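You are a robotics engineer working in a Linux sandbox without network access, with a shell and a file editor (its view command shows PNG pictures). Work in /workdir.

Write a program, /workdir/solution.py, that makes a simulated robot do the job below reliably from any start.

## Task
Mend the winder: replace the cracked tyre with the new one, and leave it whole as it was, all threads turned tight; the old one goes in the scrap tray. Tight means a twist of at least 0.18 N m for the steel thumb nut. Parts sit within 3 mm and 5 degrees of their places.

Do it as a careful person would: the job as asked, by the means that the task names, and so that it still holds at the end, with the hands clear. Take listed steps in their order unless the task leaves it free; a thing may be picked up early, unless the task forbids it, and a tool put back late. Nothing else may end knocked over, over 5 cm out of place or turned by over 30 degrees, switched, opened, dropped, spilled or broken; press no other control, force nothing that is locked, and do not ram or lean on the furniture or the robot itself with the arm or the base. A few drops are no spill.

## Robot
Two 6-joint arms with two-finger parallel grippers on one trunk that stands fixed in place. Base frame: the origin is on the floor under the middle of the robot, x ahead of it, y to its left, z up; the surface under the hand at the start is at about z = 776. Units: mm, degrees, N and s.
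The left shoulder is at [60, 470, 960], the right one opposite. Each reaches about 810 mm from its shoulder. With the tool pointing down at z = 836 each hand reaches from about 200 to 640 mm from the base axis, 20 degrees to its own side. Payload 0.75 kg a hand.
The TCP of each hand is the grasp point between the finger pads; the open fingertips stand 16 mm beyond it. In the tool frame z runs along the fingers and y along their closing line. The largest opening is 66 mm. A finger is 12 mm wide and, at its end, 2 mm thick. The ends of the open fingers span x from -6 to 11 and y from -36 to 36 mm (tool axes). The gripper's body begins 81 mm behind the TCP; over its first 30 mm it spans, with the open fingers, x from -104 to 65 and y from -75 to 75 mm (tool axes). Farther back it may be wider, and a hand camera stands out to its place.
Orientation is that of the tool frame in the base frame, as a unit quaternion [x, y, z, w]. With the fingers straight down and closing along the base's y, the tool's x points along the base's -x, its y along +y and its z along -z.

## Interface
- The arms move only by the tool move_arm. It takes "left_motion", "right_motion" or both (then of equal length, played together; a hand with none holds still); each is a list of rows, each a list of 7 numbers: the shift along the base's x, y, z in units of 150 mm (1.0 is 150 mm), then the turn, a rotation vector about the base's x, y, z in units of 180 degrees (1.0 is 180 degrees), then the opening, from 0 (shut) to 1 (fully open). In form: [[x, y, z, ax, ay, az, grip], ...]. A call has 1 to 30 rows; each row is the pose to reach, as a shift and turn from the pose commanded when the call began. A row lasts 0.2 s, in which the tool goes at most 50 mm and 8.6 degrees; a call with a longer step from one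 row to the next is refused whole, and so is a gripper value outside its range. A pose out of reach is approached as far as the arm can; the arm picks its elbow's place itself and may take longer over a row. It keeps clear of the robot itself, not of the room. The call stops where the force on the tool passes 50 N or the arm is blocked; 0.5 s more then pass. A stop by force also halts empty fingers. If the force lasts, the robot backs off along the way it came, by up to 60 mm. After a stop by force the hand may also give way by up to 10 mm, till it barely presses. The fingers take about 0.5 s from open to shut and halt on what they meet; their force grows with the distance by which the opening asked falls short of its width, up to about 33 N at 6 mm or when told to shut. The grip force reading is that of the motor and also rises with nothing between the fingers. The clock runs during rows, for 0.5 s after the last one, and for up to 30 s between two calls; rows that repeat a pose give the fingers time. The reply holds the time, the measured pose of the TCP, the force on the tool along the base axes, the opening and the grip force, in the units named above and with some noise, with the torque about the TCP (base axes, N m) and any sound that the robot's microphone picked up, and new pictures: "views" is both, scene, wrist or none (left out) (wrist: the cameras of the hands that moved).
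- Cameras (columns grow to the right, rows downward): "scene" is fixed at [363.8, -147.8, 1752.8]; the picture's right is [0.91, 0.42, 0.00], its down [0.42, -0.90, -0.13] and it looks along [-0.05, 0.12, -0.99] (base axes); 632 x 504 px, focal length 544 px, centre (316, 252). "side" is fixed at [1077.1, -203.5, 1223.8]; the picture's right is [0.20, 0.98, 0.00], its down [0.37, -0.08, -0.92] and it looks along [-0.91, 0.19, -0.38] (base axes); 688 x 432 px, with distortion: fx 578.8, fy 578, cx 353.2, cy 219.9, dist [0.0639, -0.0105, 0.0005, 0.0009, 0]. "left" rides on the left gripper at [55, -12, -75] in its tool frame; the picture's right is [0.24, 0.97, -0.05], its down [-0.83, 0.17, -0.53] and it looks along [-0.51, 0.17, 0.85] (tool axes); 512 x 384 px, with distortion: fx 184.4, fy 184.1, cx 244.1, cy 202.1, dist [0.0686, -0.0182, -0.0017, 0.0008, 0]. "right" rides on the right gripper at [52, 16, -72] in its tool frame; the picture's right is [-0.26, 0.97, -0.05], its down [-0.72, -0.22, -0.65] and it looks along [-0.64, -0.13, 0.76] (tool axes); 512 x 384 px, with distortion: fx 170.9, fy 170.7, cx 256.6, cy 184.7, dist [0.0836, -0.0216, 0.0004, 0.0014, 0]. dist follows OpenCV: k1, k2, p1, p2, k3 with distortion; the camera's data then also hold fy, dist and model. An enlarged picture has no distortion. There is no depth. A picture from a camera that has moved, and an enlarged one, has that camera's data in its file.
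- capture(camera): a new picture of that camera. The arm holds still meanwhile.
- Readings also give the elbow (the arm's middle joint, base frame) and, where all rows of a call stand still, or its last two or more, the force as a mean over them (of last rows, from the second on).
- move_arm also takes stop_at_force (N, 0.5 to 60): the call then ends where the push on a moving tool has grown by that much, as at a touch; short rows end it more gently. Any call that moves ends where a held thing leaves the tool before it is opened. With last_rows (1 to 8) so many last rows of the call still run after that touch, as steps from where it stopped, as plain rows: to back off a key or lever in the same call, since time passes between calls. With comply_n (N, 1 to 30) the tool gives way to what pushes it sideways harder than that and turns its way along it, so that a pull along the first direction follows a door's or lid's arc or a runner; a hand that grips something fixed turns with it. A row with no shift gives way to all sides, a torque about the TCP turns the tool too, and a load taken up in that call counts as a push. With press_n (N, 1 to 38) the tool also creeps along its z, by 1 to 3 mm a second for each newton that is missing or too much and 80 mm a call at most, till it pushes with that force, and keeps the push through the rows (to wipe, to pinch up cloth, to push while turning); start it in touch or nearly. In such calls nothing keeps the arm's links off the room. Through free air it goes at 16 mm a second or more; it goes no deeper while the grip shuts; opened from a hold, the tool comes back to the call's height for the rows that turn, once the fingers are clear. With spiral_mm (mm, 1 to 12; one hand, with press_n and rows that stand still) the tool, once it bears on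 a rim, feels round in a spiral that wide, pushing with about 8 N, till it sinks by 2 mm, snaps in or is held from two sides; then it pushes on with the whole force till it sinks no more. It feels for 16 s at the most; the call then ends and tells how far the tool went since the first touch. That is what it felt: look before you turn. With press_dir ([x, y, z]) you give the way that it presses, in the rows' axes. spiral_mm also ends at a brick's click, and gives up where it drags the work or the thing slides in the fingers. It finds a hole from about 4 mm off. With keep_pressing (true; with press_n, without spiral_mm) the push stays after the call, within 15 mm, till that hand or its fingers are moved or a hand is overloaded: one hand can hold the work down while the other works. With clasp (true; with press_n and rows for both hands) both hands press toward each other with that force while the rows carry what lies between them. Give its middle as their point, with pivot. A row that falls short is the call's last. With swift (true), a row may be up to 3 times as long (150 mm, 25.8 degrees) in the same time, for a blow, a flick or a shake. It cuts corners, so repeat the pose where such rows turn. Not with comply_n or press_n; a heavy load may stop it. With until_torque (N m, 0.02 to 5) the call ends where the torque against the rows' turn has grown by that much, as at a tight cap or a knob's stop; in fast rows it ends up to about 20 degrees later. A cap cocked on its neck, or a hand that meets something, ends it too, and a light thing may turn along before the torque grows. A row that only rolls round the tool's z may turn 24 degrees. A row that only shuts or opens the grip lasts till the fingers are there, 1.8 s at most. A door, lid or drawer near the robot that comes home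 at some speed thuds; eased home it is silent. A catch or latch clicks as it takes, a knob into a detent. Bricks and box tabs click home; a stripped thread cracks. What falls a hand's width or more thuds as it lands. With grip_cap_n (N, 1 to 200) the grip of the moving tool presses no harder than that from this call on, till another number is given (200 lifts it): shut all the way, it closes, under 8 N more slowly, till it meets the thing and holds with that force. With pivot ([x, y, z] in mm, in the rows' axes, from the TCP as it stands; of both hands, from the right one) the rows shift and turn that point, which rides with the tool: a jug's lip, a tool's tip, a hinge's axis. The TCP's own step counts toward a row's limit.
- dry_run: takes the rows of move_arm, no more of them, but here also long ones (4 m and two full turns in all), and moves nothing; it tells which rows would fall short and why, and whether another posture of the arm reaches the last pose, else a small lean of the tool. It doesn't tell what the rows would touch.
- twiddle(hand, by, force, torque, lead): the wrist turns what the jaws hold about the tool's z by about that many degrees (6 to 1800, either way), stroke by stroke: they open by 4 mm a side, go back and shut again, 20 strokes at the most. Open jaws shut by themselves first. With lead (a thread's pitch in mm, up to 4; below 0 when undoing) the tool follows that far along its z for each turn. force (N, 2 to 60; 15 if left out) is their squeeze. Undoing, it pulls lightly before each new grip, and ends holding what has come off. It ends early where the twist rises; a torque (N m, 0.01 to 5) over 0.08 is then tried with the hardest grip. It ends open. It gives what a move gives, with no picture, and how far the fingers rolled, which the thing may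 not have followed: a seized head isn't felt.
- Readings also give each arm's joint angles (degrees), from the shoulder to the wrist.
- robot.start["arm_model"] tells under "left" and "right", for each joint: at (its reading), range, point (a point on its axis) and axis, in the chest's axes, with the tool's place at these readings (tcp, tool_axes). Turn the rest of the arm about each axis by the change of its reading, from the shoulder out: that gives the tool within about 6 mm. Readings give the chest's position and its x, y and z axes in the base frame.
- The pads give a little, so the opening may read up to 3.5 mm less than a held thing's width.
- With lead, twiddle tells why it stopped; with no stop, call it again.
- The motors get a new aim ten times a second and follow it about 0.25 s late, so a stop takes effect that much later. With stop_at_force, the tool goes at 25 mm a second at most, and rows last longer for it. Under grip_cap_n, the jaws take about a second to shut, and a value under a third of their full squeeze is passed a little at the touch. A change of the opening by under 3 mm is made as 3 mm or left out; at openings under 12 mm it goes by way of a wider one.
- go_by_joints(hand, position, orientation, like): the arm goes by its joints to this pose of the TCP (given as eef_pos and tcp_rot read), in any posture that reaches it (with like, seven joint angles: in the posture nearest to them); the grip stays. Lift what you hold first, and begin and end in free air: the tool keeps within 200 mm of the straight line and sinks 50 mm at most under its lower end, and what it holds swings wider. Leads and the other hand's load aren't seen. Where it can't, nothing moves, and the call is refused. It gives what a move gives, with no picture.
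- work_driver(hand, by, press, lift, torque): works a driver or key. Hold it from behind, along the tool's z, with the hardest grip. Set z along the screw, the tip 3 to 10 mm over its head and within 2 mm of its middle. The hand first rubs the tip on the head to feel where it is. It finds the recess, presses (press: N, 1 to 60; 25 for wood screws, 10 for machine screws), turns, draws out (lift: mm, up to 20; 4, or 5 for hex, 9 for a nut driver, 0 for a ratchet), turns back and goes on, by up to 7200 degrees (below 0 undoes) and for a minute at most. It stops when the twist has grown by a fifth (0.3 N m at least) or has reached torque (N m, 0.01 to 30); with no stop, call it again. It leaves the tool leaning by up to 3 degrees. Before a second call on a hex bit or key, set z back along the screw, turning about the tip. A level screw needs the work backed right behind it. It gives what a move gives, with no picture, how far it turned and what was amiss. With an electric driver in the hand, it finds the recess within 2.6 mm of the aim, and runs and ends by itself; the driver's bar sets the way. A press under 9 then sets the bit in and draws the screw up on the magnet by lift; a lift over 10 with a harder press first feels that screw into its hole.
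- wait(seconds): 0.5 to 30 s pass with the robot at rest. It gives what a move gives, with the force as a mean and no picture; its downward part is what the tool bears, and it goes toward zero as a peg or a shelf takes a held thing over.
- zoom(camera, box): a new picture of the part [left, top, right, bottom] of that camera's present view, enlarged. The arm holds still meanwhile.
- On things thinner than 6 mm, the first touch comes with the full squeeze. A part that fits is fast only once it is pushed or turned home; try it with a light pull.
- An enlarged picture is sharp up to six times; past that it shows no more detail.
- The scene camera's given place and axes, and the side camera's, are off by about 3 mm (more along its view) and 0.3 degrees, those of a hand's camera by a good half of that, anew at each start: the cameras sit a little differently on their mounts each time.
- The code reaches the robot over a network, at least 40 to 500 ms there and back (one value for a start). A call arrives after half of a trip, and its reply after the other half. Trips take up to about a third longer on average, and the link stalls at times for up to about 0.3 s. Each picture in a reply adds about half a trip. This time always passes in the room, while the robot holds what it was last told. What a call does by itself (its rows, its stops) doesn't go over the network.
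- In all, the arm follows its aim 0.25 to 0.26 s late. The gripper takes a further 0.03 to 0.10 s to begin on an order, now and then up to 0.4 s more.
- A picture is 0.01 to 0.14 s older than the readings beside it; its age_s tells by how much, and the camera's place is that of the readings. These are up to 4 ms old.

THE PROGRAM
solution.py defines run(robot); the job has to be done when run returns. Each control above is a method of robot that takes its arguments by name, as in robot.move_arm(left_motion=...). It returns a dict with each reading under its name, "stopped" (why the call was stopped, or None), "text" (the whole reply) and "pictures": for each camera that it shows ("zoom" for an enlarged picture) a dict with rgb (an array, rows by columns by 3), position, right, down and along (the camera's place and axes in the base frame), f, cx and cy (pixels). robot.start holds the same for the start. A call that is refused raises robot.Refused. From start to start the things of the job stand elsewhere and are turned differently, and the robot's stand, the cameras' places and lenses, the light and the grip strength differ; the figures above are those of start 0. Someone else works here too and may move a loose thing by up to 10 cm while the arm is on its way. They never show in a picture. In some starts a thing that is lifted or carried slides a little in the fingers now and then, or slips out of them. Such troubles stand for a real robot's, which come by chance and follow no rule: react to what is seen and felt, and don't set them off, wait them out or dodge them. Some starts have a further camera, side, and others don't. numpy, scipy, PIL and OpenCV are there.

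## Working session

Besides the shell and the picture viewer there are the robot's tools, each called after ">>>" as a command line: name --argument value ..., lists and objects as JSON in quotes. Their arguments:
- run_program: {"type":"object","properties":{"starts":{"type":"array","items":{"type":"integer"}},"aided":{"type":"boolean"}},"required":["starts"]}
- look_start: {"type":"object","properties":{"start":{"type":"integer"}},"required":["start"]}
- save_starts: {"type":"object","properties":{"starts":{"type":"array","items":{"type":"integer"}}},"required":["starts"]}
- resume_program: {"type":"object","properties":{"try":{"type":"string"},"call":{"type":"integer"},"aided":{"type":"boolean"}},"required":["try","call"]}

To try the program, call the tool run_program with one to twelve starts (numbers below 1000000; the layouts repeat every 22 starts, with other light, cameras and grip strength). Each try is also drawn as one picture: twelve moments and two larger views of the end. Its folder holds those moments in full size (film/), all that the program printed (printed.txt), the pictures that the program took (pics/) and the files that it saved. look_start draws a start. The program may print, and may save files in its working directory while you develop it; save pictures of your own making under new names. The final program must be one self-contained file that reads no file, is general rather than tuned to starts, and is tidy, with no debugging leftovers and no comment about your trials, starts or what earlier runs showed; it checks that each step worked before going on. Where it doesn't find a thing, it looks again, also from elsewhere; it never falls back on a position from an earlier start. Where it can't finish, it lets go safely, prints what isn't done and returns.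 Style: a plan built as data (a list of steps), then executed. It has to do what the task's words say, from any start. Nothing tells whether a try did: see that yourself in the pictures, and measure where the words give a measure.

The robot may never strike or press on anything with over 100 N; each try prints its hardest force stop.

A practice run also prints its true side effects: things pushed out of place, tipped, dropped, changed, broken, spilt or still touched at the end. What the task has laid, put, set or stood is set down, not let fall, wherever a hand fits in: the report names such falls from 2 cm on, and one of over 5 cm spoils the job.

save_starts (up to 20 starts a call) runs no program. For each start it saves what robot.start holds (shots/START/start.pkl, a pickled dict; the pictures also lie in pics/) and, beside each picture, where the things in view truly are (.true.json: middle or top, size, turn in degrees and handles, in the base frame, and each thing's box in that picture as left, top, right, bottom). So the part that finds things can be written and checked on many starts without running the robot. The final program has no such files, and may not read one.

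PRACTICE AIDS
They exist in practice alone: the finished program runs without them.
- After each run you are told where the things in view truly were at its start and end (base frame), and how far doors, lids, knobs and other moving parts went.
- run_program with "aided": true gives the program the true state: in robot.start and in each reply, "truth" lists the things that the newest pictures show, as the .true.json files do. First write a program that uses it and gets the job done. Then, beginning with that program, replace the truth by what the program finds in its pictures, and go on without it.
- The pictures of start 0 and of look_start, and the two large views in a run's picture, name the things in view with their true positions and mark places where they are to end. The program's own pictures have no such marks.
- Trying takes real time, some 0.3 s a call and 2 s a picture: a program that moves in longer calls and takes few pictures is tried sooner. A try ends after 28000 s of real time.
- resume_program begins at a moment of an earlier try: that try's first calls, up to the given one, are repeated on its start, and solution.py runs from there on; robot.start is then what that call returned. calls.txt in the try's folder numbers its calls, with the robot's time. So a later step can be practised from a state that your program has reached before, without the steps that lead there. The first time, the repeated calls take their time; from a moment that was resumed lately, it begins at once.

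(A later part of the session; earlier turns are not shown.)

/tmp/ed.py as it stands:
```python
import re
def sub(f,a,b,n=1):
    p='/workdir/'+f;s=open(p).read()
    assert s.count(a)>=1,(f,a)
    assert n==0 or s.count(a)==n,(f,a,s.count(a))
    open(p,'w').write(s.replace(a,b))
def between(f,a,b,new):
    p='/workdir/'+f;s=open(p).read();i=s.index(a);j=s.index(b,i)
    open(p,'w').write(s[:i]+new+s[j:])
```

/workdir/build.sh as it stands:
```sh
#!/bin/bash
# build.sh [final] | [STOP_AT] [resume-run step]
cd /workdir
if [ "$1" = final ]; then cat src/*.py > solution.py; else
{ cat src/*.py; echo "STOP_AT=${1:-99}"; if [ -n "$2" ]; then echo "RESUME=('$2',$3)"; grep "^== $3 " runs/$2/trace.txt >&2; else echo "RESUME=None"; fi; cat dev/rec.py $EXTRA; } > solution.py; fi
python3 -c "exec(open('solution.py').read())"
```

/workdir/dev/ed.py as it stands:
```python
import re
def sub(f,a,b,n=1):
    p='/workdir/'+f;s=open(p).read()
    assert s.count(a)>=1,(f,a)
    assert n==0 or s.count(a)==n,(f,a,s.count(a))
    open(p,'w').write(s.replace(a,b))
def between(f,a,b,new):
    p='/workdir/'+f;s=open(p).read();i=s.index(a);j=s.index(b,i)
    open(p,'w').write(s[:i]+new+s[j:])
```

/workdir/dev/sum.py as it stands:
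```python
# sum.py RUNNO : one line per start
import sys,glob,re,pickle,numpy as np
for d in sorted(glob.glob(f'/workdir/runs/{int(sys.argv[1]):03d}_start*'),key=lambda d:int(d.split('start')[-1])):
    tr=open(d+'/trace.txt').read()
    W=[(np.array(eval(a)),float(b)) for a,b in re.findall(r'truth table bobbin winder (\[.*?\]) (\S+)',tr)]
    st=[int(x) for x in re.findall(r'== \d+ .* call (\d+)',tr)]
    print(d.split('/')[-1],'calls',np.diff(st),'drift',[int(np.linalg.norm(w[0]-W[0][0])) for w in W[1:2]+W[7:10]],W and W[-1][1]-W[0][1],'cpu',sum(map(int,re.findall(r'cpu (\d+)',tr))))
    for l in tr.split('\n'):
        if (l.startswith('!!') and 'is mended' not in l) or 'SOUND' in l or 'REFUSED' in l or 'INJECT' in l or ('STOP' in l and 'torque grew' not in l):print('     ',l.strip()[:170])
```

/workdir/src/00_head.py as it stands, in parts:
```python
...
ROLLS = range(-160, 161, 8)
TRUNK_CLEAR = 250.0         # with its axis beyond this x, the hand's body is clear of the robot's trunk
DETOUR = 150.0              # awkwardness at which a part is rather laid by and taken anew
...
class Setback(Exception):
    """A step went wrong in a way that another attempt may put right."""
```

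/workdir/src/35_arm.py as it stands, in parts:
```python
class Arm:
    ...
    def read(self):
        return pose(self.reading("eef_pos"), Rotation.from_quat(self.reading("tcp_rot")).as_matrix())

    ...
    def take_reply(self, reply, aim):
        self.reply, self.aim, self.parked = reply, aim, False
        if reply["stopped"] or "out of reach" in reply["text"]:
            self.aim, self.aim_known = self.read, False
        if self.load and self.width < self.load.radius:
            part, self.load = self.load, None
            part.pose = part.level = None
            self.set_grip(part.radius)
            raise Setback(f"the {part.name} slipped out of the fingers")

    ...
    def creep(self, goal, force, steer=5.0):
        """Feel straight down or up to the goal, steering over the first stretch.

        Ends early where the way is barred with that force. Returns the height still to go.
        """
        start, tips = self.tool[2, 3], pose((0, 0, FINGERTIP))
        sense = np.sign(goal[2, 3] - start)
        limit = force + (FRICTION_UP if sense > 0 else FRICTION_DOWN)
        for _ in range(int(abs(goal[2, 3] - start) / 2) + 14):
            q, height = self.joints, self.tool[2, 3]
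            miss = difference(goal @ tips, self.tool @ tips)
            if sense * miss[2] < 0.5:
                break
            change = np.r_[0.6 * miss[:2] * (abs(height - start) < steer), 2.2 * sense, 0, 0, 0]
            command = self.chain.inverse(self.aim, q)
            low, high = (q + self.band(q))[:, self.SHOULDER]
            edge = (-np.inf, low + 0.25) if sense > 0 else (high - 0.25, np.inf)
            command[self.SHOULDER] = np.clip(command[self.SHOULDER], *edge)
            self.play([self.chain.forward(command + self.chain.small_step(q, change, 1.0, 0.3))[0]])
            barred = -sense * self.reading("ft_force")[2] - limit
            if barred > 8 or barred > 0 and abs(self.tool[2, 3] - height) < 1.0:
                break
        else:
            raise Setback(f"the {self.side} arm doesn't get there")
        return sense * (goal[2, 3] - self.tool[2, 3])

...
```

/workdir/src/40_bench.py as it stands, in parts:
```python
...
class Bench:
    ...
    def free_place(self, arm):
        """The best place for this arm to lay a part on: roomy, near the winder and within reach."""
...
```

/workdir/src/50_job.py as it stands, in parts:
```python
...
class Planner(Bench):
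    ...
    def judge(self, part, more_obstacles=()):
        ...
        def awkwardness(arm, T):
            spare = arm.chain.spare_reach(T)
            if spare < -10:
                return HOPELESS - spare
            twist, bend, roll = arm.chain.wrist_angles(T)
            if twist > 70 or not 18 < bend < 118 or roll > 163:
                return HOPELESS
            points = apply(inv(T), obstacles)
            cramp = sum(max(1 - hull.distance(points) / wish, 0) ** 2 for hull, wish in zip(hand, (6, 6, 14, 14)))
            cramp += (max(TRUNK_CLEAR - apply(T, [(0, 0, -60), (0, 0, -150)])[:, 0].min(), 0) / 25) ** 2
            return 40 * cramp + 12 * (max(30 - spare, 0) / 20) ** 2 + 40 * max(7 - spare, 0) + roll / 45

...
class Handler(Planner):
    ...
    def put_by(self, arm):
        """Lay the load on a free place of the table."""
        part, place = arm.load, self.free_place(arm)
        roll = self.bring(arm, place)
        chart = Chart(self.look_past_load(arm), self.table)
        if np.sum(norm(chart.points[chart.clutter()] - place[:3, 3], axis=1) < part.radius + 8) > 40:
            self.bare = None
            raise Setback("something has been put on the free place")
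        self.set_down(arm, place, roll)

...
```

```bash
cd /workdir && cat > /tmp/e.py <<'E'
exec(open('/workdir/dev/ed.py').read())
sub('src/00_head.py',"TRUNK_CLEAR = 250.0 ","TRUNK_CLEAR = 262.0 ")
sub('src/50_job.py',"[:, 0].min(), 0) / 25) ** 2","[:, 0].min(), 0) / 14) ** 2")
sub('src/35_arm.py',"""        else:
            raise Setback(f"the {self.side} arm doesn't get there")""","""        else:
            self.aim, self.aim_known = self.read, False
            raise Setback(f"the {self.side} arm doesn't get there")""")
sub('src/50_job.py','''        """Lay the load on a free place of the table."""
        part, place = arm.load, self.free_place(arm)
''','''        """Lay the load on a free place of the table. No place is tried twice."""
        part, place = arm.load, self.free_place(arm)
        self.bare[norm(self.bare[:, :2] - place[:2, 3], axis=1) < 20, 2] = 0
''')
E
python3 /tmp/e.py && ./build.sh; grep -n -B22 -A12 "the winder is not where it was" runs/026_start17/trace.txt | cut -c1-200
```

```text
284- 274 best_grasp right (-16, 20) clamp disc [ 0.   0.  47.3] tilt [0. 0.] 0 [('TRUE', [413.0, -26.0, 825.0], 0)]
285- 275 travel miss [-0.3 -0.7  0.8 -0.1  0.   0.3] r [ -1.1  -0.2 103.2] tilt [16.1 11.3] j6 21 F[-3.9 -4.2  2.5] tw -0.05 w 48.7 sp 90
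286- 276 travel miss [-0.9 -1.  -1.  -0.   0.   0.3] r [-0.5  0.1 87.7] tilt [16.2 11.2] j6 22 F[0.9 2.1 4.4] tw -0.02 w 48.7 sp 92
287- 277    fit#65 sight 0.64 0.49 n270 moved [-1.4  1.6  0.5] [ 0.3 -0.3 -0.7]
288- 277    fit#66 sight 0.64 0.51 n269 moved [ 0.   0.2 -0.1] [ 0.1 -0.   0. ]
289- 277    fit#67 sight 0.34 0.13 n292 moved [-3.  -2.8  3.9] [ 0.3 -3.  -1.8]
290- 277    fit#68 sight 0.64 0.52 n269 moved [-0.  -0.1  8.7] [ 0.5 -0.4 -2.3]
291- 277 sight err [ 0.   0.   2.4 -0.5 -2.  -0. ] W [416.4 -31.9 777. ] -86.4
292- 278 settle 1 calls miss [-0.1 -0.5 -2.1 -0.2  0.3 -0.4] r [-1.3 -0.5 82.8] tilt [16.3 11.5] j6 21 F[5.  7.8 1.1] tw -0.06 w 48.7 sp 95
293- 279    fit#69 sight 0.62 0.50 n259 moved [ 0.2  0.2 -0.7] [0. 0. 0.]
294- 279    fit#70 sight 0.62 0.49 n259 moved [-0.  0.  0.] [0. 0. 0.]
295- 279    fit#71 sight 0.31 0.10 n262 moved [13.9 -3.7  3.4] [-4.4  2.6 -2.4]
296- 279    fit#72 sight 0.62 0.50 n259 moved [-1.1  1.6  7.5] [ 0.   0.  -2.3]
297- 279 sight err [ 0.   0.   3.1 -0.5 -2.  -0. ] W [416.7 -32.2 777. ] -86.3
298- 280 travel miss [ 0.7 -1.2 -1.1 -0.3  0.  -0.1] r [-2.1  0.3 69.5] tilt [16.1 11.5] j6 22 F[1.4 2.6 4.8] tw 0.04 w 48.7 sp 97
299- 281 settle 1 calls miss [-0.5 -0.  -0.5 -0.2  0.3 -0.1] r [-0.9 -0.9 66.9] tilt [16.4 11.4] j6 22 F[5.7 9.3 1.3] tw -0.07 w 48.7 sp 98
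300- 282 set_grip r [-0.8 -1.  65.8] tilt [16.5 11.6] j6 22 F[ 5.1  7.  -0.8] tw -0.01 w 34.4 sp 98 33.6
301- 286 creep 4 calls left -0.3 r [-1.7 -1.4 69.6] tilt [16.  11.2] j6 22 F[ 0.1  2.1 -7.8] tw 0.06 w 34.4 sp 97
302- 287    fit#73 sight 0.53 0.26 n242 moved [ 0.9  1.  -1.3] [1.  0.3 0.7]
303- 287    fit#74 sight 0.53 0.26 n244 moved [ 0. -0. -0.] [-0.  0.  0.]
304- 287    fit#75 sight 0.36 0.06 n210 moved [25.4 -0.8 18.6] [ 1.5  5.1 -1.4]
305- 287    fit#76 sight 0.53 0.26 n244 moved [-0.2  2.5  7. ] [ 1.   0.3 -1.7]
306:!! 287 lay the clamp disc aside: the winder is not where it was
307- 288 bear 3 r [-2.3 -2.3 66. ] tilt [15.6 11.2] j6 21 F[5.4 6.5 7.2] tw -0.04 w 34.4 sp 97
308- 289 bear 0 r [-2.2 -2.2 65.9] tilt [15.6 11.2] j6 21 F[ 1.   2.7 -0.2] tw -0.04 w 34.4 sp 97
309- 290 set_grip r [-2.4 -2.4 65.8] tilt [15.5 11.1] j6 21 F[-4.1 -4.1 -2.4] tw 0.00 w 48.4 sp 97 0.1
310-!! 290 lay the clamp disc aside: the clamp disc is fast on the spindle
311- 291 travel miss [-0.1  0.8  0.2  0.1  0.   0.2] r [ -2.3  -3.2 103.8] tilt [15.6 11. ] j6 21 F[ 0.7  0.3 -7.7] tw -0.01 w 48.4 sp 91
312- 293 travel miss [ 0.6  0.1  0.9  0.3  0.2 -0.2] r [-117.4 -484.8  222.5] tilt [ 0.2 -0.3] j6 -1 F[ 0.7  0.3 -6.7] tw -0.06 w 48.4 sp 262
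313- 295    fit#77 find_winder 0.41 0.27 n407 moved [-1.3  4.5  1.2] [ 0.1 -0.3 -1.3]
314- 295    fit#78 find_winder 0.82 0.64 n409 moved [ 0.9 -4.7  1.2] [ 0.2 -0.1 -1.3]
315- 296 best_grasp right (0, 0) clamp disc [ 0.  0. 51.] tilt [0. 0.] 0 [('TRUE', [412.0, -27.0, 825.0], 0)]
316- 298 travel miss [ 0.2  2.   0.8  0.3 -0.3  0.1] r [  2.    0.7 103.2] tilt [-0.3 -0.3] j6 -0 F[-16.7 -18.5  -2. ] tw -0.04 w 48.4 sp 11
317- 299    fit#79 sight 0.84 0.71 n273 moved [ 9.8 -7.   3.5] [ 0.   0.5 -0.2]
318- 299 sight err [ 0.   0.  -0.2 -0.9 -2.3 -0. ] W [413.5 -33.  777. ] -85.4
```

>>> run_program --starts '[110,111,112,113,114,115,116,117,118,119,120]'

```text
start 110: the program ran to its end; ended at 764 s after 575 calls; force stops 0; side effects: none; picture: runs/027_start110/film.png
truly, at the start (base frame, mm): table bobbin winder middle [397.0, -50.0, 808.0], turned -40.0 degrees; new tyre middle [471.0, -271.0, 789.0], turned 9.0 degrees; brass clamp disc middle [406.0, -57.0, 829.0], turned -40.0 degrees; steel thumb nut middle [406.0, -57.0, 840.0], turned -40.0 degrees; cracked tyre middle [406.0, -57.0, 819.0], turned -40.0 degrees; scrap top [472.0, 136.0, 780.0], turned 100.0 degrees; scrap tray middle [472.0, 136.0, 787.0], turned 100.0 degrees; spare tyre board middle [467.0, -257.0, 779.0], turned 72.0 degrees
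truly, at the end (base frame, mm): table bobbin winder middle [398.0, -51.0, 808.0], turned -49.0 degrees; new tyre middle [405.0, -60.0, 819.0], turned 57.0 degrees; brass clamp disc middle [406.0, -60.0, 828.0], turned 106.0 degrees; steel thumb nut middle [405.0, -60.0, 839.0], turned 110.0 degrees; cracked tyre middle [479.0, 138.0, 785.0], turned -26.0 degrees; scrap top [478.0, 140.0, 780.0], turned 99.0 degrees; tailors chalk middle [555.0, -646.0, 779.0], turned -47.0 degrees; spare tyre board middle [467.0, -257.0, 779.0], turned 72.0 degrees; steel ruler middle [616.0, -453.0, 776.0], turned 124.0 degrees
The thumb nut holds 0.40 N m.
The winder is mended.

start 111: the program ran to its end; ended at 738 s after 551 calls; force stops 0; side effects: none; picture: runs/027_start111/film.png
truly, at the start (base frame, mm): table bobbin winder middle [403.0, 29.0, 807.0], turned -141.0 degrees; new tyre middle [431.0, -165.0, 788.0], turned 9.0 degrees; brass clamp disc middle [394.0, 22.0, 827.0], turned -141.0 degrees; steel thumb nut middle [394.0, 22.0, 838.0], turned -141.0 degrees; cracked tyre middle [394.0, 22.0, 818.0], turned -141.0 degrees; scrap top [496.0, 206.0, 779.0], turned 114.0 degrees; spare tyre board middle [457.0, -169.0, 779.0], turned 43.0 degrees; scrap tray middle [496.0, 206.0, 786.0], turned 114.0 degrees
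truly, at the end (base frame, mm): table bobbin winder middle [392.0, 38.0, 807.0], turned -151.0 degrees; new tyre middle [382.0, 33.0, 818.0], turned 18.0 degrees; brass clamp disc middle [382.0, 32.0, 827.0], turned -171.0 degrees; steel thumb nut middle [382.0, 32.0, 838.0], turned 52.0 degrees; cracked tyre middle [494.0, 205.0, 785.0], turned -159.0 degrees; scrap top [496.0, 206.0, 779.0], turned 114.0 degrees; tailors chalk middle [613.0, -585.0, 779.0], turned -99.0 degrees; steel ruler middle [636.0, -402.0, 776.0], turned 126.0 degrees; scrap tray middle [496.0, 206.0, 786.0], turned 114.0 degrees; spare tyre board middle [458.0, -171.0, 779.0], turned 43.0 degrees
The thumb nut holds 0.40 N m.
The winder is mended.

start 112: the program ran to its end; ended at 754 s after 528 calls; force stops 0; side effects: none; picture: runs/027_start112/film.png
truly, at the start (base frame, mm): table bobbin winder middle [461.0, -22.0, 812.0], turned -104.0 degrees; new tyre middle [469.0, -190.0, 792.0], turned -176.0 degrees; brass clamp disc middle [458.0, -33.0, 832.0], turned -104.0 degrees; steel thumb nut middle [458.0, -33.0, 844.0], turned -104.0 degrees; cracked tyre middle [458.0, -33.0, 823.0], turned -104.0 degrees; scrap top [521.0, 194.0, 783.0], turned -106.0 degrees; scrap tray middle [521.0, 194.0, 791.0], turned -106.0 degrees; spare tyre board middle [472.0, -250.0, 783.0], turned -119.0 degrees
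truly, at the end (base frame, mm): table bobbin winder middle [454.0, -30.0, 812.0], turned -103.0 degrees; new tyre middle [452.0, -40.0, 823.0], turned 135.0 degrees; brass clamp disc middle [451.0, -41.0, 832.0], turned 16.0 degrees; steel thumb nut middle [451.0, -41.0, 843.0], turned -140.0 degrees; cracked tyre middle [524.0, 192.0, 788.0], turned -82.0 degrees; scrap top [522.0, 193.0, 783.0], turned -106.0 degrees; paper ball middle [476.0, 723.0, 790.0], turned -45.0 degrees; spare tyre board middle [472.0, -250.0, 783.0], turned -119.0 degrees; tailors chalk middle [600.0, -712.0, 783.0], turned -107.0 degrees; steel ruler middle [657.0, -423.0, 779.0], turned 121.0 degrees
The thumb nut holds 0.41 N m.
The winder is mended.

start 113: the program ran to its end; ended at 613 s after 525 calls; force stops 0; side effects: none; picture: runs/027_start113/film.png
truly, at the start (base frame, mm): table bobbin winder middle [433.0, 37.0, 804.0], turned -68.0 degrees; new tyre middle [376.0, 261.0, 784.0], turned 53.0 degrees; brass clamp disc middle [437.0, 26.0, 826.0], turned -68.0 degrees; steel thumb nut middle [437.0, 26.0, 837.0], turned -68.0 degrees; cracked tyre middle [437.0, 26.0, 816.0], turned -68.0 degrees; scrap top [354.0, -227.0, 774.0], turned -90.0 degrees; spare tyre board middle [399.0, 244.0, 774.0], turned -108.0 degrees; scrap tray middle [354.0, -227.0, 781.0], turned -90.0 degrees
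truly, at the end (base frame, mm): table bobbin winder middle [423.0, 45.0, 804.0], turned -71.0 degrees; new tyre middle [426.0, 34.0, 816.0], turned -57.0 degrees; brass clamp disc middle [426.0, 34.0, 826.0], turned -156.0 degrees; steel thumb nut middle [426.0, 33.0, 837.0], turned 17.0 degrees; cracked tyre middle [353.0, -226.0, 780.0], turned -90.0 degrees; scrap top [355.0, -227.0, 774.0], turned -90.0 degrees; paper ball middle [264.0, 713.0, 783.0], turned -37.0 degrees; spare tyre board middle [399.0, 244.0, 774.0], turned -108.0 degrees; scrap tray middle [355.0, -227.0, 781.0], turned -90.0 degrees; steel ruler middle [586.0, -401.0, 771.0], turned 128.0 degrees; tailors chalk middle [614.0, -646.0, 774.0], turned -33.0 degrees; iron heat dial middle [648.0, 693.0, 853.0], turned to 0.0 degrees (shut 0.0, open 270.0); dotted tie cloth middle [653.0, 411.0, 784.0], its own corners [[503.0, 525.0, 784.0], [510.0, 303.0, 783.0], [790.0, 308.0, 784.0], [783.0, 530.0, 787.0]], 100% lying open; iron middle [634.0, 691.0, 849.0], turned 6.0 degrees; silicone iron rest middle [634.0, 691.0, 774.0], turned -84.0 degrees; pressing mat middle [674.0, 414.0, 777.0], turned -88.0 degrees
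truly, parts that move: iron heat dial turns from 0 (shut) to 270 (open) degrees: 0 at the start, 0 to 0 on the way, 0 at the end
The thumb nut holds 0.40 N m.
The winder is mended.

start 114: the program ran to its end; ended at 801 s after 536 calls; force stops 0; side effects: none; picture: runs/027_start114/film.png
truly, at the start (base frame, mm): table bobbin winder middle [410.0, -122.0, 811.0], turned -99.0 degrees; new tyre middle [396.0, 79.0, 790.0], turned 133.0 degrees; brass clamp disc middle [408.0, -134.0, 832.0], turned -99.0 degrees; steel thumb nut middle [408.0, -134.0, 843.0], turned -99.0 degrees; cracked tyre middle [408.0, -134.0, 822.0], turned -99.0 degrees; scrap top [387.0, -368.0, 781.0], turned -63.0 degrees; spare tyre board middle [386.0, 115.0, 781.0], turned -94.0 degrees; scrap tray middle [387.0, -368.0, 787.0], turned -63.0 degrees
truly, at the end (base frame, mm): table bobbin winder middle [407.0, -123.0, 811.0], turned -100.0 degrees; new tyre middle [405.0, -135.0, 822.0], turned -144.0 degrees; brass clamp disc middle [405.0, -135.0, 832.0], turned -155.0 degrees; steel thumb nut middle [405.0, -135.0, 843.0], turned -144.0 degrees; cracked tyre middle [383.0, -370.0, 786.0], turned -126.0 degrees; scrap top [387.0, -368.0, 781.0], turned -63.0 degrees; scrap tray middle [387.0, -368.0, 787.0], turned -63.0 degrees; steel ruler middle [617.0, -520.0, 777.0], turned 128.0 degrees; iron heat dial middle [702.0, 558.0, 866.0], turned to 0.0 degrees (shut 0.0, open 270.0); tailors chalk middle [634.0, -713.0, 780.0], turned -89.0 degrees; iron middle [686.0, 559.0, 863.0], turned -3.0 degrees; silicone iron rest middle [686.0, 559.0, 780.0], turned -93.0 degrees
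truly, parts that move: iron heat dial turns from 0 (shut) to 270 (open) degrees: 0 at the start, 0 to 0 on the way, 0 at the end
The thumb nut holds 0.40 N m.
The winder is mended.

start 115: the program ran to its end; ended at 724 s after 589 calls; force stops 0; side effects: none; picture: runs/027_start115/film.png
truly, at the start (base frame, mm): table bobbin winder middle [408.0, -9.0, 808.0], turned -82.0 degrees; new tyre middle [495.0, 213.0, 789.0], turned 35.0 degrees; brass clamp disc middle [410.0, -21.0, 829.0], turned -82.0 degrees; steel thumb nut middle [410.0, -21.0, 840.0], turned -82.0 degrees; cracked tyre middle [410.0, -21.0, 819.0], turned -82.0 degrees; scrap top [447.0, -215.0, 780.0], turned -118.0 degrees; scrap tray middle [447.0, -215.0, 787.0], turned -118.0 degrees; spare tyre board middle [528.0, 197.0, 780.0], turned -90.0 degrees
truly, at the end (base frame, mm): table bobbin winder middle [408.0, -12.0, 808.0], turned -83.0 degrees; new tyre middle [410.0, -24.0, 819.0], turned 4.0 degrees; brass clamp disc middle [410.0, -23.0, 829.0], turned -59.0 degrees; steel thumb nut middle [409.0, -24.0, 840.0], turned -39.0 degrees; cracked tyre middle [448.0, -216.0, 785.0], turned -101.0 degrees; scrap top [448.0, -215.0, 780.0], turned -118.0 degrees; paper ball middle [473.0, 721.0, 788.0], turned -46.0 degrees; tailors chalk middle [578.0, -654.0, 779.0], turned -86.0 degrees; scrap tray middle [448.0, -215.0, 787.0], turned -118.0 degrees; steel ruler middle [629.0, -428.0, 776.0], turned 120.0 degrees
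fit the new tyre: the new tyre is not where it was
The thumb nut holds 0.44 N m.
The winder is mended.

start 116: the program ran to its end; ended at 655 s after 563 calls; force stops 0; side effects: none; picture: runs/027_start116/film.png
truly, at the start (base frame, mm): table bobbin winder middle [347.0, -80.0, 804.0], turned -91.0 degrees; new tyre middle [360.0, 152.0, 781.0], turned 38.0 degrees; brass clamp disc middle [346.0, -92.0, 825.0], turned -91.0 degrees; steel thumb nut middle [346.0, -92.0, 836.0], turned -91.0 degrees; cracked tyre middle [346.0, -92.0, 815.0], turned -91.0 degrees; scrap top [360.0, -283.0, 775.0], turned -63.0 degrees; spare tyre board middle [413.0, 104.0, 775.0], turned -79.0 degrees; scrap tray middle [360.0, -283.0, 781.0], turned -63.0 degrees; steel washer middle [660.0, -163.0, 773.0], turned 120.0 degrees
truly, at the end (base frame, mm): table bobbin winder middle [346.0, -83.0, 804.0], turned -95.0 degrees; new tyre middle [346.0, -94.0, 815.0], turned -154.0 degrees; brass clamp disc middle [346.0, -94.0, 825.0], turned -76.0 degrees; steel thumb nut middle [345.0, -94.0, 836.0], turned -10.0 degrees; cracked tyre middle [357.0, -286.0, 780.0], turned -113.0 degrees; scrap top [360.0, -283.0, 775.0], turned -63.0 degrees; scrap tray middle [360.0, -283.0, 781.0], turned -63.0 degrees; steel ruler middle [571.0, -501.0, 771.0], turned 127.0 degrees
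truly, parts that move: iron heat dial turns from 0 (shut) to 270 (open) degrees: 0 at the start, 0 to 0 on the way, 0 at the end
lay the clamp disc aside: the fingers missed the clamp disc
The thumb nut holds 0.43 N m.
The winder is mended.

start 117: the program ran to its end; ended at 634 s after 537 calls; force stops 0; side effects: none; picture: runs/027_start117/film.png
truly, at the start (base frame, mm): table bobbin winder middle [403.0, 89.0, 822.0], turned -103.0 degrees; new tyre middle [483.0, 266.0, 795.0], turned 27.0 degrees; brass clamp disc middle [400.0, 78.0, 843.0], turned -103.0 degrees; steel thumb nut middle [400.0, 78.0, 854.0], turned -103.0 degrees; cracked tyre middle [400.0, 78.0, 833.0], turned -103.0 degrees; scrap top [462.0, -168.0, 794.0], turned -88.0 degrees; scrap tray middle [462.0, -168.0, 801.0], turned -88.0 degrees; spare tyre board middle [419.0, 320.0, 793.0], turned -122.0 degrees; steel ruler middle [668.0, -313.0, 790.0], turned 130.0 degrees
truly, at the end (base frame, mm): table bobbin winder middle [402.0, 90.0, 822.0], turned -107.0 degrees; new tyre middle [399.0, 79.0, 833.0], turned -20.0 degrees; brass clamp disc middle [399.0, 79.0, 843.0], turned -157.0 degrees; steel thumb nut middle [399.0, 79.0, 854.0], turned -33.0 degrees; cracked tyre middle [463.0, -166.0, 799.0], turned -127.0 degrees; scrap top [463.0, -168.0, 794.0], turned -88.0 degrees; spare tyre board middle [419.0, 320.0, 793.0], turned -122.0 degrees; tailors chalk middle [638.0, -546.0, 793.0], turned -66.0 degrees; scrap tray middle [463.0, -168.0, 801.0], turned -88.0 degrees
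The thumb nut holds 0.39 N m.
The winder is mended.

start 118: the program ran to its end; ended at 701 s after 478 calls; force stops 0; side effects: none; picture: runs/027_start118/film.png
truly, at the start (base frame, mm): table bobbin winder middle [418.0, -54.0, 808.0], turned -93.0 degrees; new tyre middle [450.0, -250.0, 789.0], turned 27.0 degrees; brass clamp disc middle [418.0, -66.0, 828.0], turned -93.0 degrees; steel thumb nut middle [418.0, -66.0, 838.0], turned -93.0 degrees; cracked tyre middle [418.0, -66.0, 819.0], turned -93.0 degrees; scrap top [449.0, 199.0, 780.0], turned 12.0 degrees; scrap tray middle [449.0, 199.0, 787.0], turned 12.0 degrees; spare tyre board middle [488.0, -239.0, 780.0], turned -88.0 degrees
truly, at the end (base frame, mm): table bobbin winder middle [418.0, -56.0, 808.0], turned -95.0 degrees; new tyre middle [417.0, -67.0, 818.0], turned 42.0 degrees; brass clamp disc middle [417.0, -67.0, 828.0], turned -61.0 degrees; steel thumb nut middle [417.0, -67.0, 838.0], turned 23.0 degrees; cracked tyre middle [453.0, 198.0, 785.0], turned -69.0 degrees; scrap top [449.0, 199.0, 780.0], turned 12.0 degrees; paper ball middle [260.0, 664.0, 788.0], turned -31.0 degrees; spare tyre board middle [489.0, -239.0, 780.0], turned -88.0 degrees; scrap tray middle [449.0, 199.0, 787.0], turned 12.0 degrees; iron heat dial middle [652.0, 748.0, 862.0], turned to 0.0 degrees (shut 0.0, open 270.0); dotted tie cloth middle [681.0, 409.0, 789.0], its own corners [[518.0, 506.0, 790.0], [551.0, 285.0, 789.0], [828.0, 323.0, 789.0], [796.0, 542.0, 792.0]], 100% lying open
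truly, parts that move: iron heat dial turns from 0 (shut) to 270 (open) degrees: 0 at the start, 0 to 0 on the way, 0 at the end
The thumb nut holds 0.42 N m.
The winder is mended.

start 119: the program ran to its end; ended at 607 s after 502 calls; force stops 0; side effects: none; picture: runs/027_start119/film.png
truly, at the start (base frame, mm): table bobbin winder middle [425.0, -26.0, 823.0], turned -88.0 degrees; new tyre middle [550.0, 206.0, 795.0], turned -166.0 degrees; brass clamp disc middle [426.0, -38.0, 843.0], turned -88.0 degrees; steel thumb nut middle [426.0, -38.0, 854.0], turned -88.0 degrees; cracked tyre middle [426.0, -38.0, 834.0], turned -88.0 degrees; scrap top [418.0, -258.0, 794.0], turned -112.0 degrees; spare tyre board middle [472.0, 222.0, 794.0], turned 103.0 degrees; scrap tray middle [418.0, -258.0, 800.0], turned -112.0 degrees
truly, at the end (base frame, mm): table bobbin winder middle [415.0, -42.0, 823.0], turned -89.0 degrees; new tyre middle [416.0, -54.0, 834.0], turned 141.0 degrees; brass clamp disc middle [416.0, -54.0, 843.0], turned -116.0 degrees; steel thumb nut middle [415.0, -54.0, 854.0], turned 120.0 degrees; cracked tyre middle [418.0, -258.0, 799.0], turned -106.0 degrees; scrap top [419.0, -258.0, 794.0], turned -112.0 degrees; scrap tray middle [419.0, -258.0, 800.0], turned -112.0 degrees; tailors chalk middle [567.0, -703.0, 793.0], turned -89.0 degrees; steel ruler middle [620.0, -454.0, 790.0], turned 119.0 degrees; spare tyre board middle [472.0, 222.0, 794.0], turned 103.0 degrees
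The thumb nut holds 0.40 N m.
The winder is mended.

start 120: the program ran to its end; ended at 726 s after 507 calls; force stops 0; side effects: none; picture: runs/027_start120/film.png
truly, at the start (base frame, mm): table bobbin winder middle [349.0, 26.0, 810.0], turned -90.0 degrees; new tyre middle [458.0, -172.0, 792.0], turned 70.0 degrees; brass clamp disc middle [349.0, 15.0, 830.0], turned -90.0 degrees; steel thumb nut middle [349.0, 15.0, 841.0], turned -90.0 degrees; cracked tyre middle [349.0, 15.0, 821.0], turned -90.0 degrees; scrap top [389.0, 234.0, 783.0], turned 72.0 degrees; spare tyre board middle [430.0, -194.0, 783.0], turned -93.0 degrees; scrap tray middle [389.0, 234.0, 790.0], turned 72.0 degrees; steel ruler middle [627.0, -361.0, 779.0], turned 129.0 degrees
truly, at the end (base frame, mm): table bobbin winder middle [345.0, 31.0, 810.0], turned -91.0 degrees; new tyre middle [344.0, 21.0, 821.0], turned 128.0 degrees; brass clamp disc middle [345.0, 20.0, 830.0], turned -94.0 degrees; steel thumb nut middle [344.0, 20.0, 841.0], turned -4.0 degrees; cracked tyre middle [381.0, 229.0, 788.0], turned -68.0 degrees; scrap top [385.0, 228.0, 783.0], turned 72.0 degrees; scrap tray middle [385.0, 228.0, 790.0], turned 72.0 degrees; spare tyre board middle [428.0, -194.0, 783.0], turned -92.0 degrees; tailors chalk middle [654.0, -535.0, 782.0], turned -89.0 degrees; steel ruler middle [627.0, -361.0, 779.0], turned 129.0 degrees
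truly, parts that move: iron heat dial turns from 0 (shut) to 270 (open) degrees: 0 at the start, 0 to 0 on the way, 0 at the end
put the clamp disc back: the clamp disc is not where it was
put the clamp disc back: the clamp disc slipped out of the fingers
The thumb nut holds 0.40 N m.
The winder is mended.
```

```bash
cd /workdir && python3 dev/sum.py 27 | cut -c1-170; grep -n -B14 -A3 "fingers missed" runs/027_start116/trace.txt | cut -c1-200; for s in 110 120; do awk '/^== 4/,/^== 5/' runs/027_start$s/trace.txt | tail -14 | cut -c1-200; done
```

```text
027_start110 calls [ 14 168  17  44  52  49  60 123  13  26   9] drift [] [] cpu 71
      !! 566 The thumb nut holds 0.40 N m.
027_start111 calls [ 12 152  17  45  45  56  52 105   0  58   9] drift [] [] cpu 75
      !! 542 The thumb nut holds 0.40 N m.
027_start112 calls [ 13 130  18  47  50  47  60 130   0  24   9] drift [] [] cpu 69
      !! 519 The thumb nut holds 0.41 N m.
027_start113 calls [ 13 144  16  44  52  50  54 119   0  24   9] drift [] [] cpu 69
      !! 516 The thumb nut holds 0.40 N m.
027_start114 calls [ 13 141  17  48  44  53  54 121  15  21   9] drift [] [] cpu 68
      !! 527 The thumb nut holds 0.40 N m.
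027_start115 calls [ 14 169  17  45  44  73  51 111  14  42   9] drift [] [] cpu 84
      !! 305 fit the new tyre: the new tyre is not where it was
      !! 580 The thumb nut holds 0.44 N m.
027_start116 calls [ 13 155  17  60  44  65  47 121  11  21   9] drift [] [] cpu 71
      !! 200 lay the clamp disc aside: the fingers missed the clamp disc
      !! 554 The thumb nut holds 0.43 N m.
027_start117 calls [ 13 139  18  49  52  50  48 102  13  44   9] drift [] [] cpu 72
      !! 528 The thumb nut holds 0.39 N m.
027_start118 calls [ 13 125  17  47  49  46  46  95  11  20   9] drift [] [] cpu 70
      !! 469 The thumb nut holds 0.42 N m.
027_start119 calls [ 13 127  17  53  43  50  61 105   0  24   9] drift [] [] cpu 67
      !! 493 The thumb nut holds 0.40 N m.
027_start120 calls [ 12 114  17  46  39  60  87 101   0  22   9] drift [] [] cpu 88
      !! 300 put the clamp disc back: the clamp disc is not where it was
      STOP stopped in row 6 (left hand): the held thing left the tool; the commanded pose is now the measured one
      !! 322 put the clamp disc back: the clamp disc slipped out of the fingers
      !! 498 The thumb nut holds 0.40 N m.
195- 189    fit#43 sight 0.81 0.67 n237 moved [-0.9 -0.6  0.8] [ 0.8  0.5 -0.5]
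196- 189 sight err [ 0.   0.  -0.1 -0.2 -0.4  0. ] W [ 339.8 -105.9  771.3] -89.6
197- 190 best_grasp right (-16, -24) clamp disc [ 0.   0.  49.3] tilt [0. 0.] 0 []
198- 191 travel miss [-0.5  0.4  0.9 -0.   0.  -0.1] r [  7.9   5.  103.1] tilt [-18.7 -13.8] j6 13 F[ 6.2  8.9 -5.2] tw -0.07 w 50.5 sp 49
199- 192 travel miss [-0.3  0.2  0.3 -0.3  0.2  0.1] r [ 7.7  5.2 85.8] tilt [-18.6 -13.5] j6 13 F[1.1 1.  4. ] tw -0.07 w 50.5 sp 53
200- 193    fit#44 sight 0.79 0.59 n233 moved [-0.3 -0.2 -0.3] [0.1 0.  0.1]
201- 193 sight err [ 0.   0.   0.2 -0.2 -0.4  0. ] W [ 339.7 -105.7  771.3] -89.4
202- 194 settle 1 calls miss [ 0.1 -0.2  0.7 -0.7  0.7 -0.2] r [ 7.3  5.6 79.4] tilt [-18.1 -13.3] j6 13 F[ 9.9 10.8  0. ] tw -0.02 w 50.5 sp 56
203- 195    fit#45 sight 0.86 0.73 n212 moved [ 0.3  0.2 -0. ] [-0.1 -0.1  0.1]
204- 195 sight err [ 0.   0.   0.3 -0.1 -0.4  0. ] W [ 339.8 -105.9  771.3] -89.4
205- 196 travel miss [-0.3 -0.2  0.6 -0.1  0.2 -0.2] r [ 7.7  5.7 67.1] tilt [-18.5 -13.8] j6 13 F[-10.8 -13.1   2. ] tw 0.00 w 50.5 sp 55
206- 198 settle 2 calls miss [-0.3  0.7  1.4 -0.2  0.2 -0.1] r [ 7.7  4.8 64.3] tilt [-18.6 -13.7] j6 12 F[ 8.9 11.8 -0.9] tw -0.01 w 50.5 sp 56
207- 199 set_grip r [ 7.7  4.9 64.2] tilt [-18.5 -13.7] j6 12 F[8.2 9.7 0.6] tw -0.01 w 42.2 sp 56 32.7
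208- 200 set_grip r [ 7.6  4.9 64.6] tilt [-18.5 -13.7] j6 12 F[ 7.3  9.2 -1.2] tw -0.02 w 50.2 sp 56 0.1
209:!! 200 lay the clamp disc aside: the fingers missed the clamp disc
210- 201 best_grasp right (-16, -24) clamp disc [ 0.   0.  49.3] tilt [-0. -0.] 0 []
211- 202 travel miss [-0.6  0.2 -0.   0.  -0.1 -0.1] r [  8.2   4.7 104. ] tilt [-18.6 -13.8] j6 13 F[ 0.4  0.2 -6.7] tw 0.01 w 50.2 sp 50
212- 203 travel miss [-0.   0.1 -0.  -0.1  0.1  0.2] r [  7.4   5.4 104. ] tilt [-18.7 -13.7] j6 13 F[-0.1 -1.8  3.2] tw -0.02 w 50.2 sp 50
 279 travel miss [ 0.8  2.1 -0.1 -0.   0.   0.3] l [ 63.4 203.9 104.1] tilt [ 15.7 -12.9] j6 -7 F[ 13.9 -10.7  -2.9] tw -0.06 w 44.5 sp 136
 281 travel miss [ 2.  -0.5  0.6 -0.1 -0.2 -0. ] l [ 74.2 208.5 103.4] tilt [ 15.8 -12.4] j6 -6 F[-12.7   8.8   0.3] tw 0.02 w 44.5 sp 130
 282 travel miss [ 0.1  0.5 -1.5 -0.3 -0.1 -0.2] l [ 76.1 207.5  51.6] tilt [ 15.9 -12.2] j6 -8 F[ 1.8 -2.   5.3] tw -0.09 w 44.5 sp 137
 283    fit#62 inspect_load 0.90 0.70 n105 moved [ 0. -0.  0.] [-0.1  0.1  0. ]
 283 inspect_load in hand [ 7.   0.2 16.8] [-20.3   0.1] [ 75.7 208.1  33.4] tilt [ 0.2 -0.2]
 284 travel miss [ 0.4  0.5 -0.5  0.   0.1 -0.1] l [ 75.8 207.4  31.6] tilt [ 16.1 -12.4] j6 -9 F[-0.7  0.5  4.9] tw -0.10 w 44.5 sp 141
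 291 creep 7 calls left 12.2 l [ 77.8 206.8  22.3] tilt [ 16.4 -12.8] j6 -10 F[-1.   0.1 10.8] tw -0.10 w 44.5 sp 141
 292 bear 0 l [ 77.4 207.   22.6] tilt [ 16.2 -12.7] j6 -10 F[-5.4  4.  -2.1] tw -0.03 w 44.5 sp 141
 293 set_grip l [ 77.4 206.6  22.5] tilt [ 16.  -12.8] j6 -10 F[ 0.7 -2.2  1. ] tw -0.10 w 59.3 sp 140 0.2
 294 travel miss [ 0.7 -0.1  1.3 -0.1 -0.3  0.1] l [ 76.7 206.7  61.2] tilt [ 15.7 -12.7] j6 -9 F[-0.7  0.5 -8.6] tw 0.01 w 59.7 sp 136
 295    fit#63 recognise 0.82 0.73 n127 moved [-0.7  5.6 -0.7] [1.9 0.2 0. ]
 295 recognise cracked tyre (array([482.8, 145.5, 785.3]), '2', '0.83 0.76') []
   cpu 6
== 5 fit the new tyre call 295
 214 travel miss [-0.9  0.3 -1.2 -0.   0.   0.1] l [ 55.  226.  105.2] tilt [0.9 0.1] j6 3 F[11.8 -9.2 -1.3] tw 0.07 w 43.2 sp 182
 216 travel miss [-1.2 -0.8 -1.7  0.1  0.3 -0.2] l [ 41.2 217.  105.7] tilt [ 1.1 -0. ] j6 4 F[12.3 -9.1 -1.6] tw -0.03 w 43.2 sp 189
 217 travel miss [-1.2 -0.1 -0.8  0.1  0.1 -0.2] l [ 41.2 216.3  50.1] tilt [0.9 0. ] j6 5 F[ 2.6 -1.   5.1] tw 0.03 w 43.2 sp 201
 218    fit#49 inspect_load 0.90 0.79 n114 moved [-0.  -0.   0.1] [ 0.   0.1 -0. ]
 218 inspect_load in hand [ 3.5  0.1 17.2] [-0.7  0.6] [ 38.7 218.4  32.8] tilt [0. 0.]
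 219 travel miss [-0.8  0.2 -0.5  0.  -0.1  0. ] l [ 40.9 216.   30.7] tilt [0.8 0.1] j6 5 F[ 3.3 -2.   4.7] tw 0.04 w 43.2 sp 203
 224 creep 5 calls left 13.3 l [ 40.8 216.   22.5] tilt [ 0.9 -0.1] j6 5 F[-0.8 -0.1 11.9] tw -0.01 w 43.2 sp 204
 225 bear 0 l [ 40.8 215.9  22.5] tilt [ 0.9 -0.1] j6 5 F[ 0.7 -0.4  1.3] tw -0.00 w 43.2 sp 204
 226 set_grip l [ 40.8 216.1  22.8] tilt [ 1. -0.] j6 5 F[0.5 0.9 0.4] tw 0.02 w 58.2 sp 205 0.0
 227 travel miss [-0.4  0.   0.2 -0.1 -0.1 -0.1] l [ 41.2 216.1  62.6] tilt [1.  0.1] j6 4 F[-1.9  0.  -8.5] tw -0.01 w 58.2 sp 198
 228    fit#50 recognise 0.83 0.68 n133 moved [-0.8 -5.9 -1.2] [ 0.2  1.7 -0. ]
 228 recognise cracked tyre (array([380.8, 227.5, 786.5]), '2', '0.83 0.71') []
   cpu 5
== 5 fit the new tyre call 228
```

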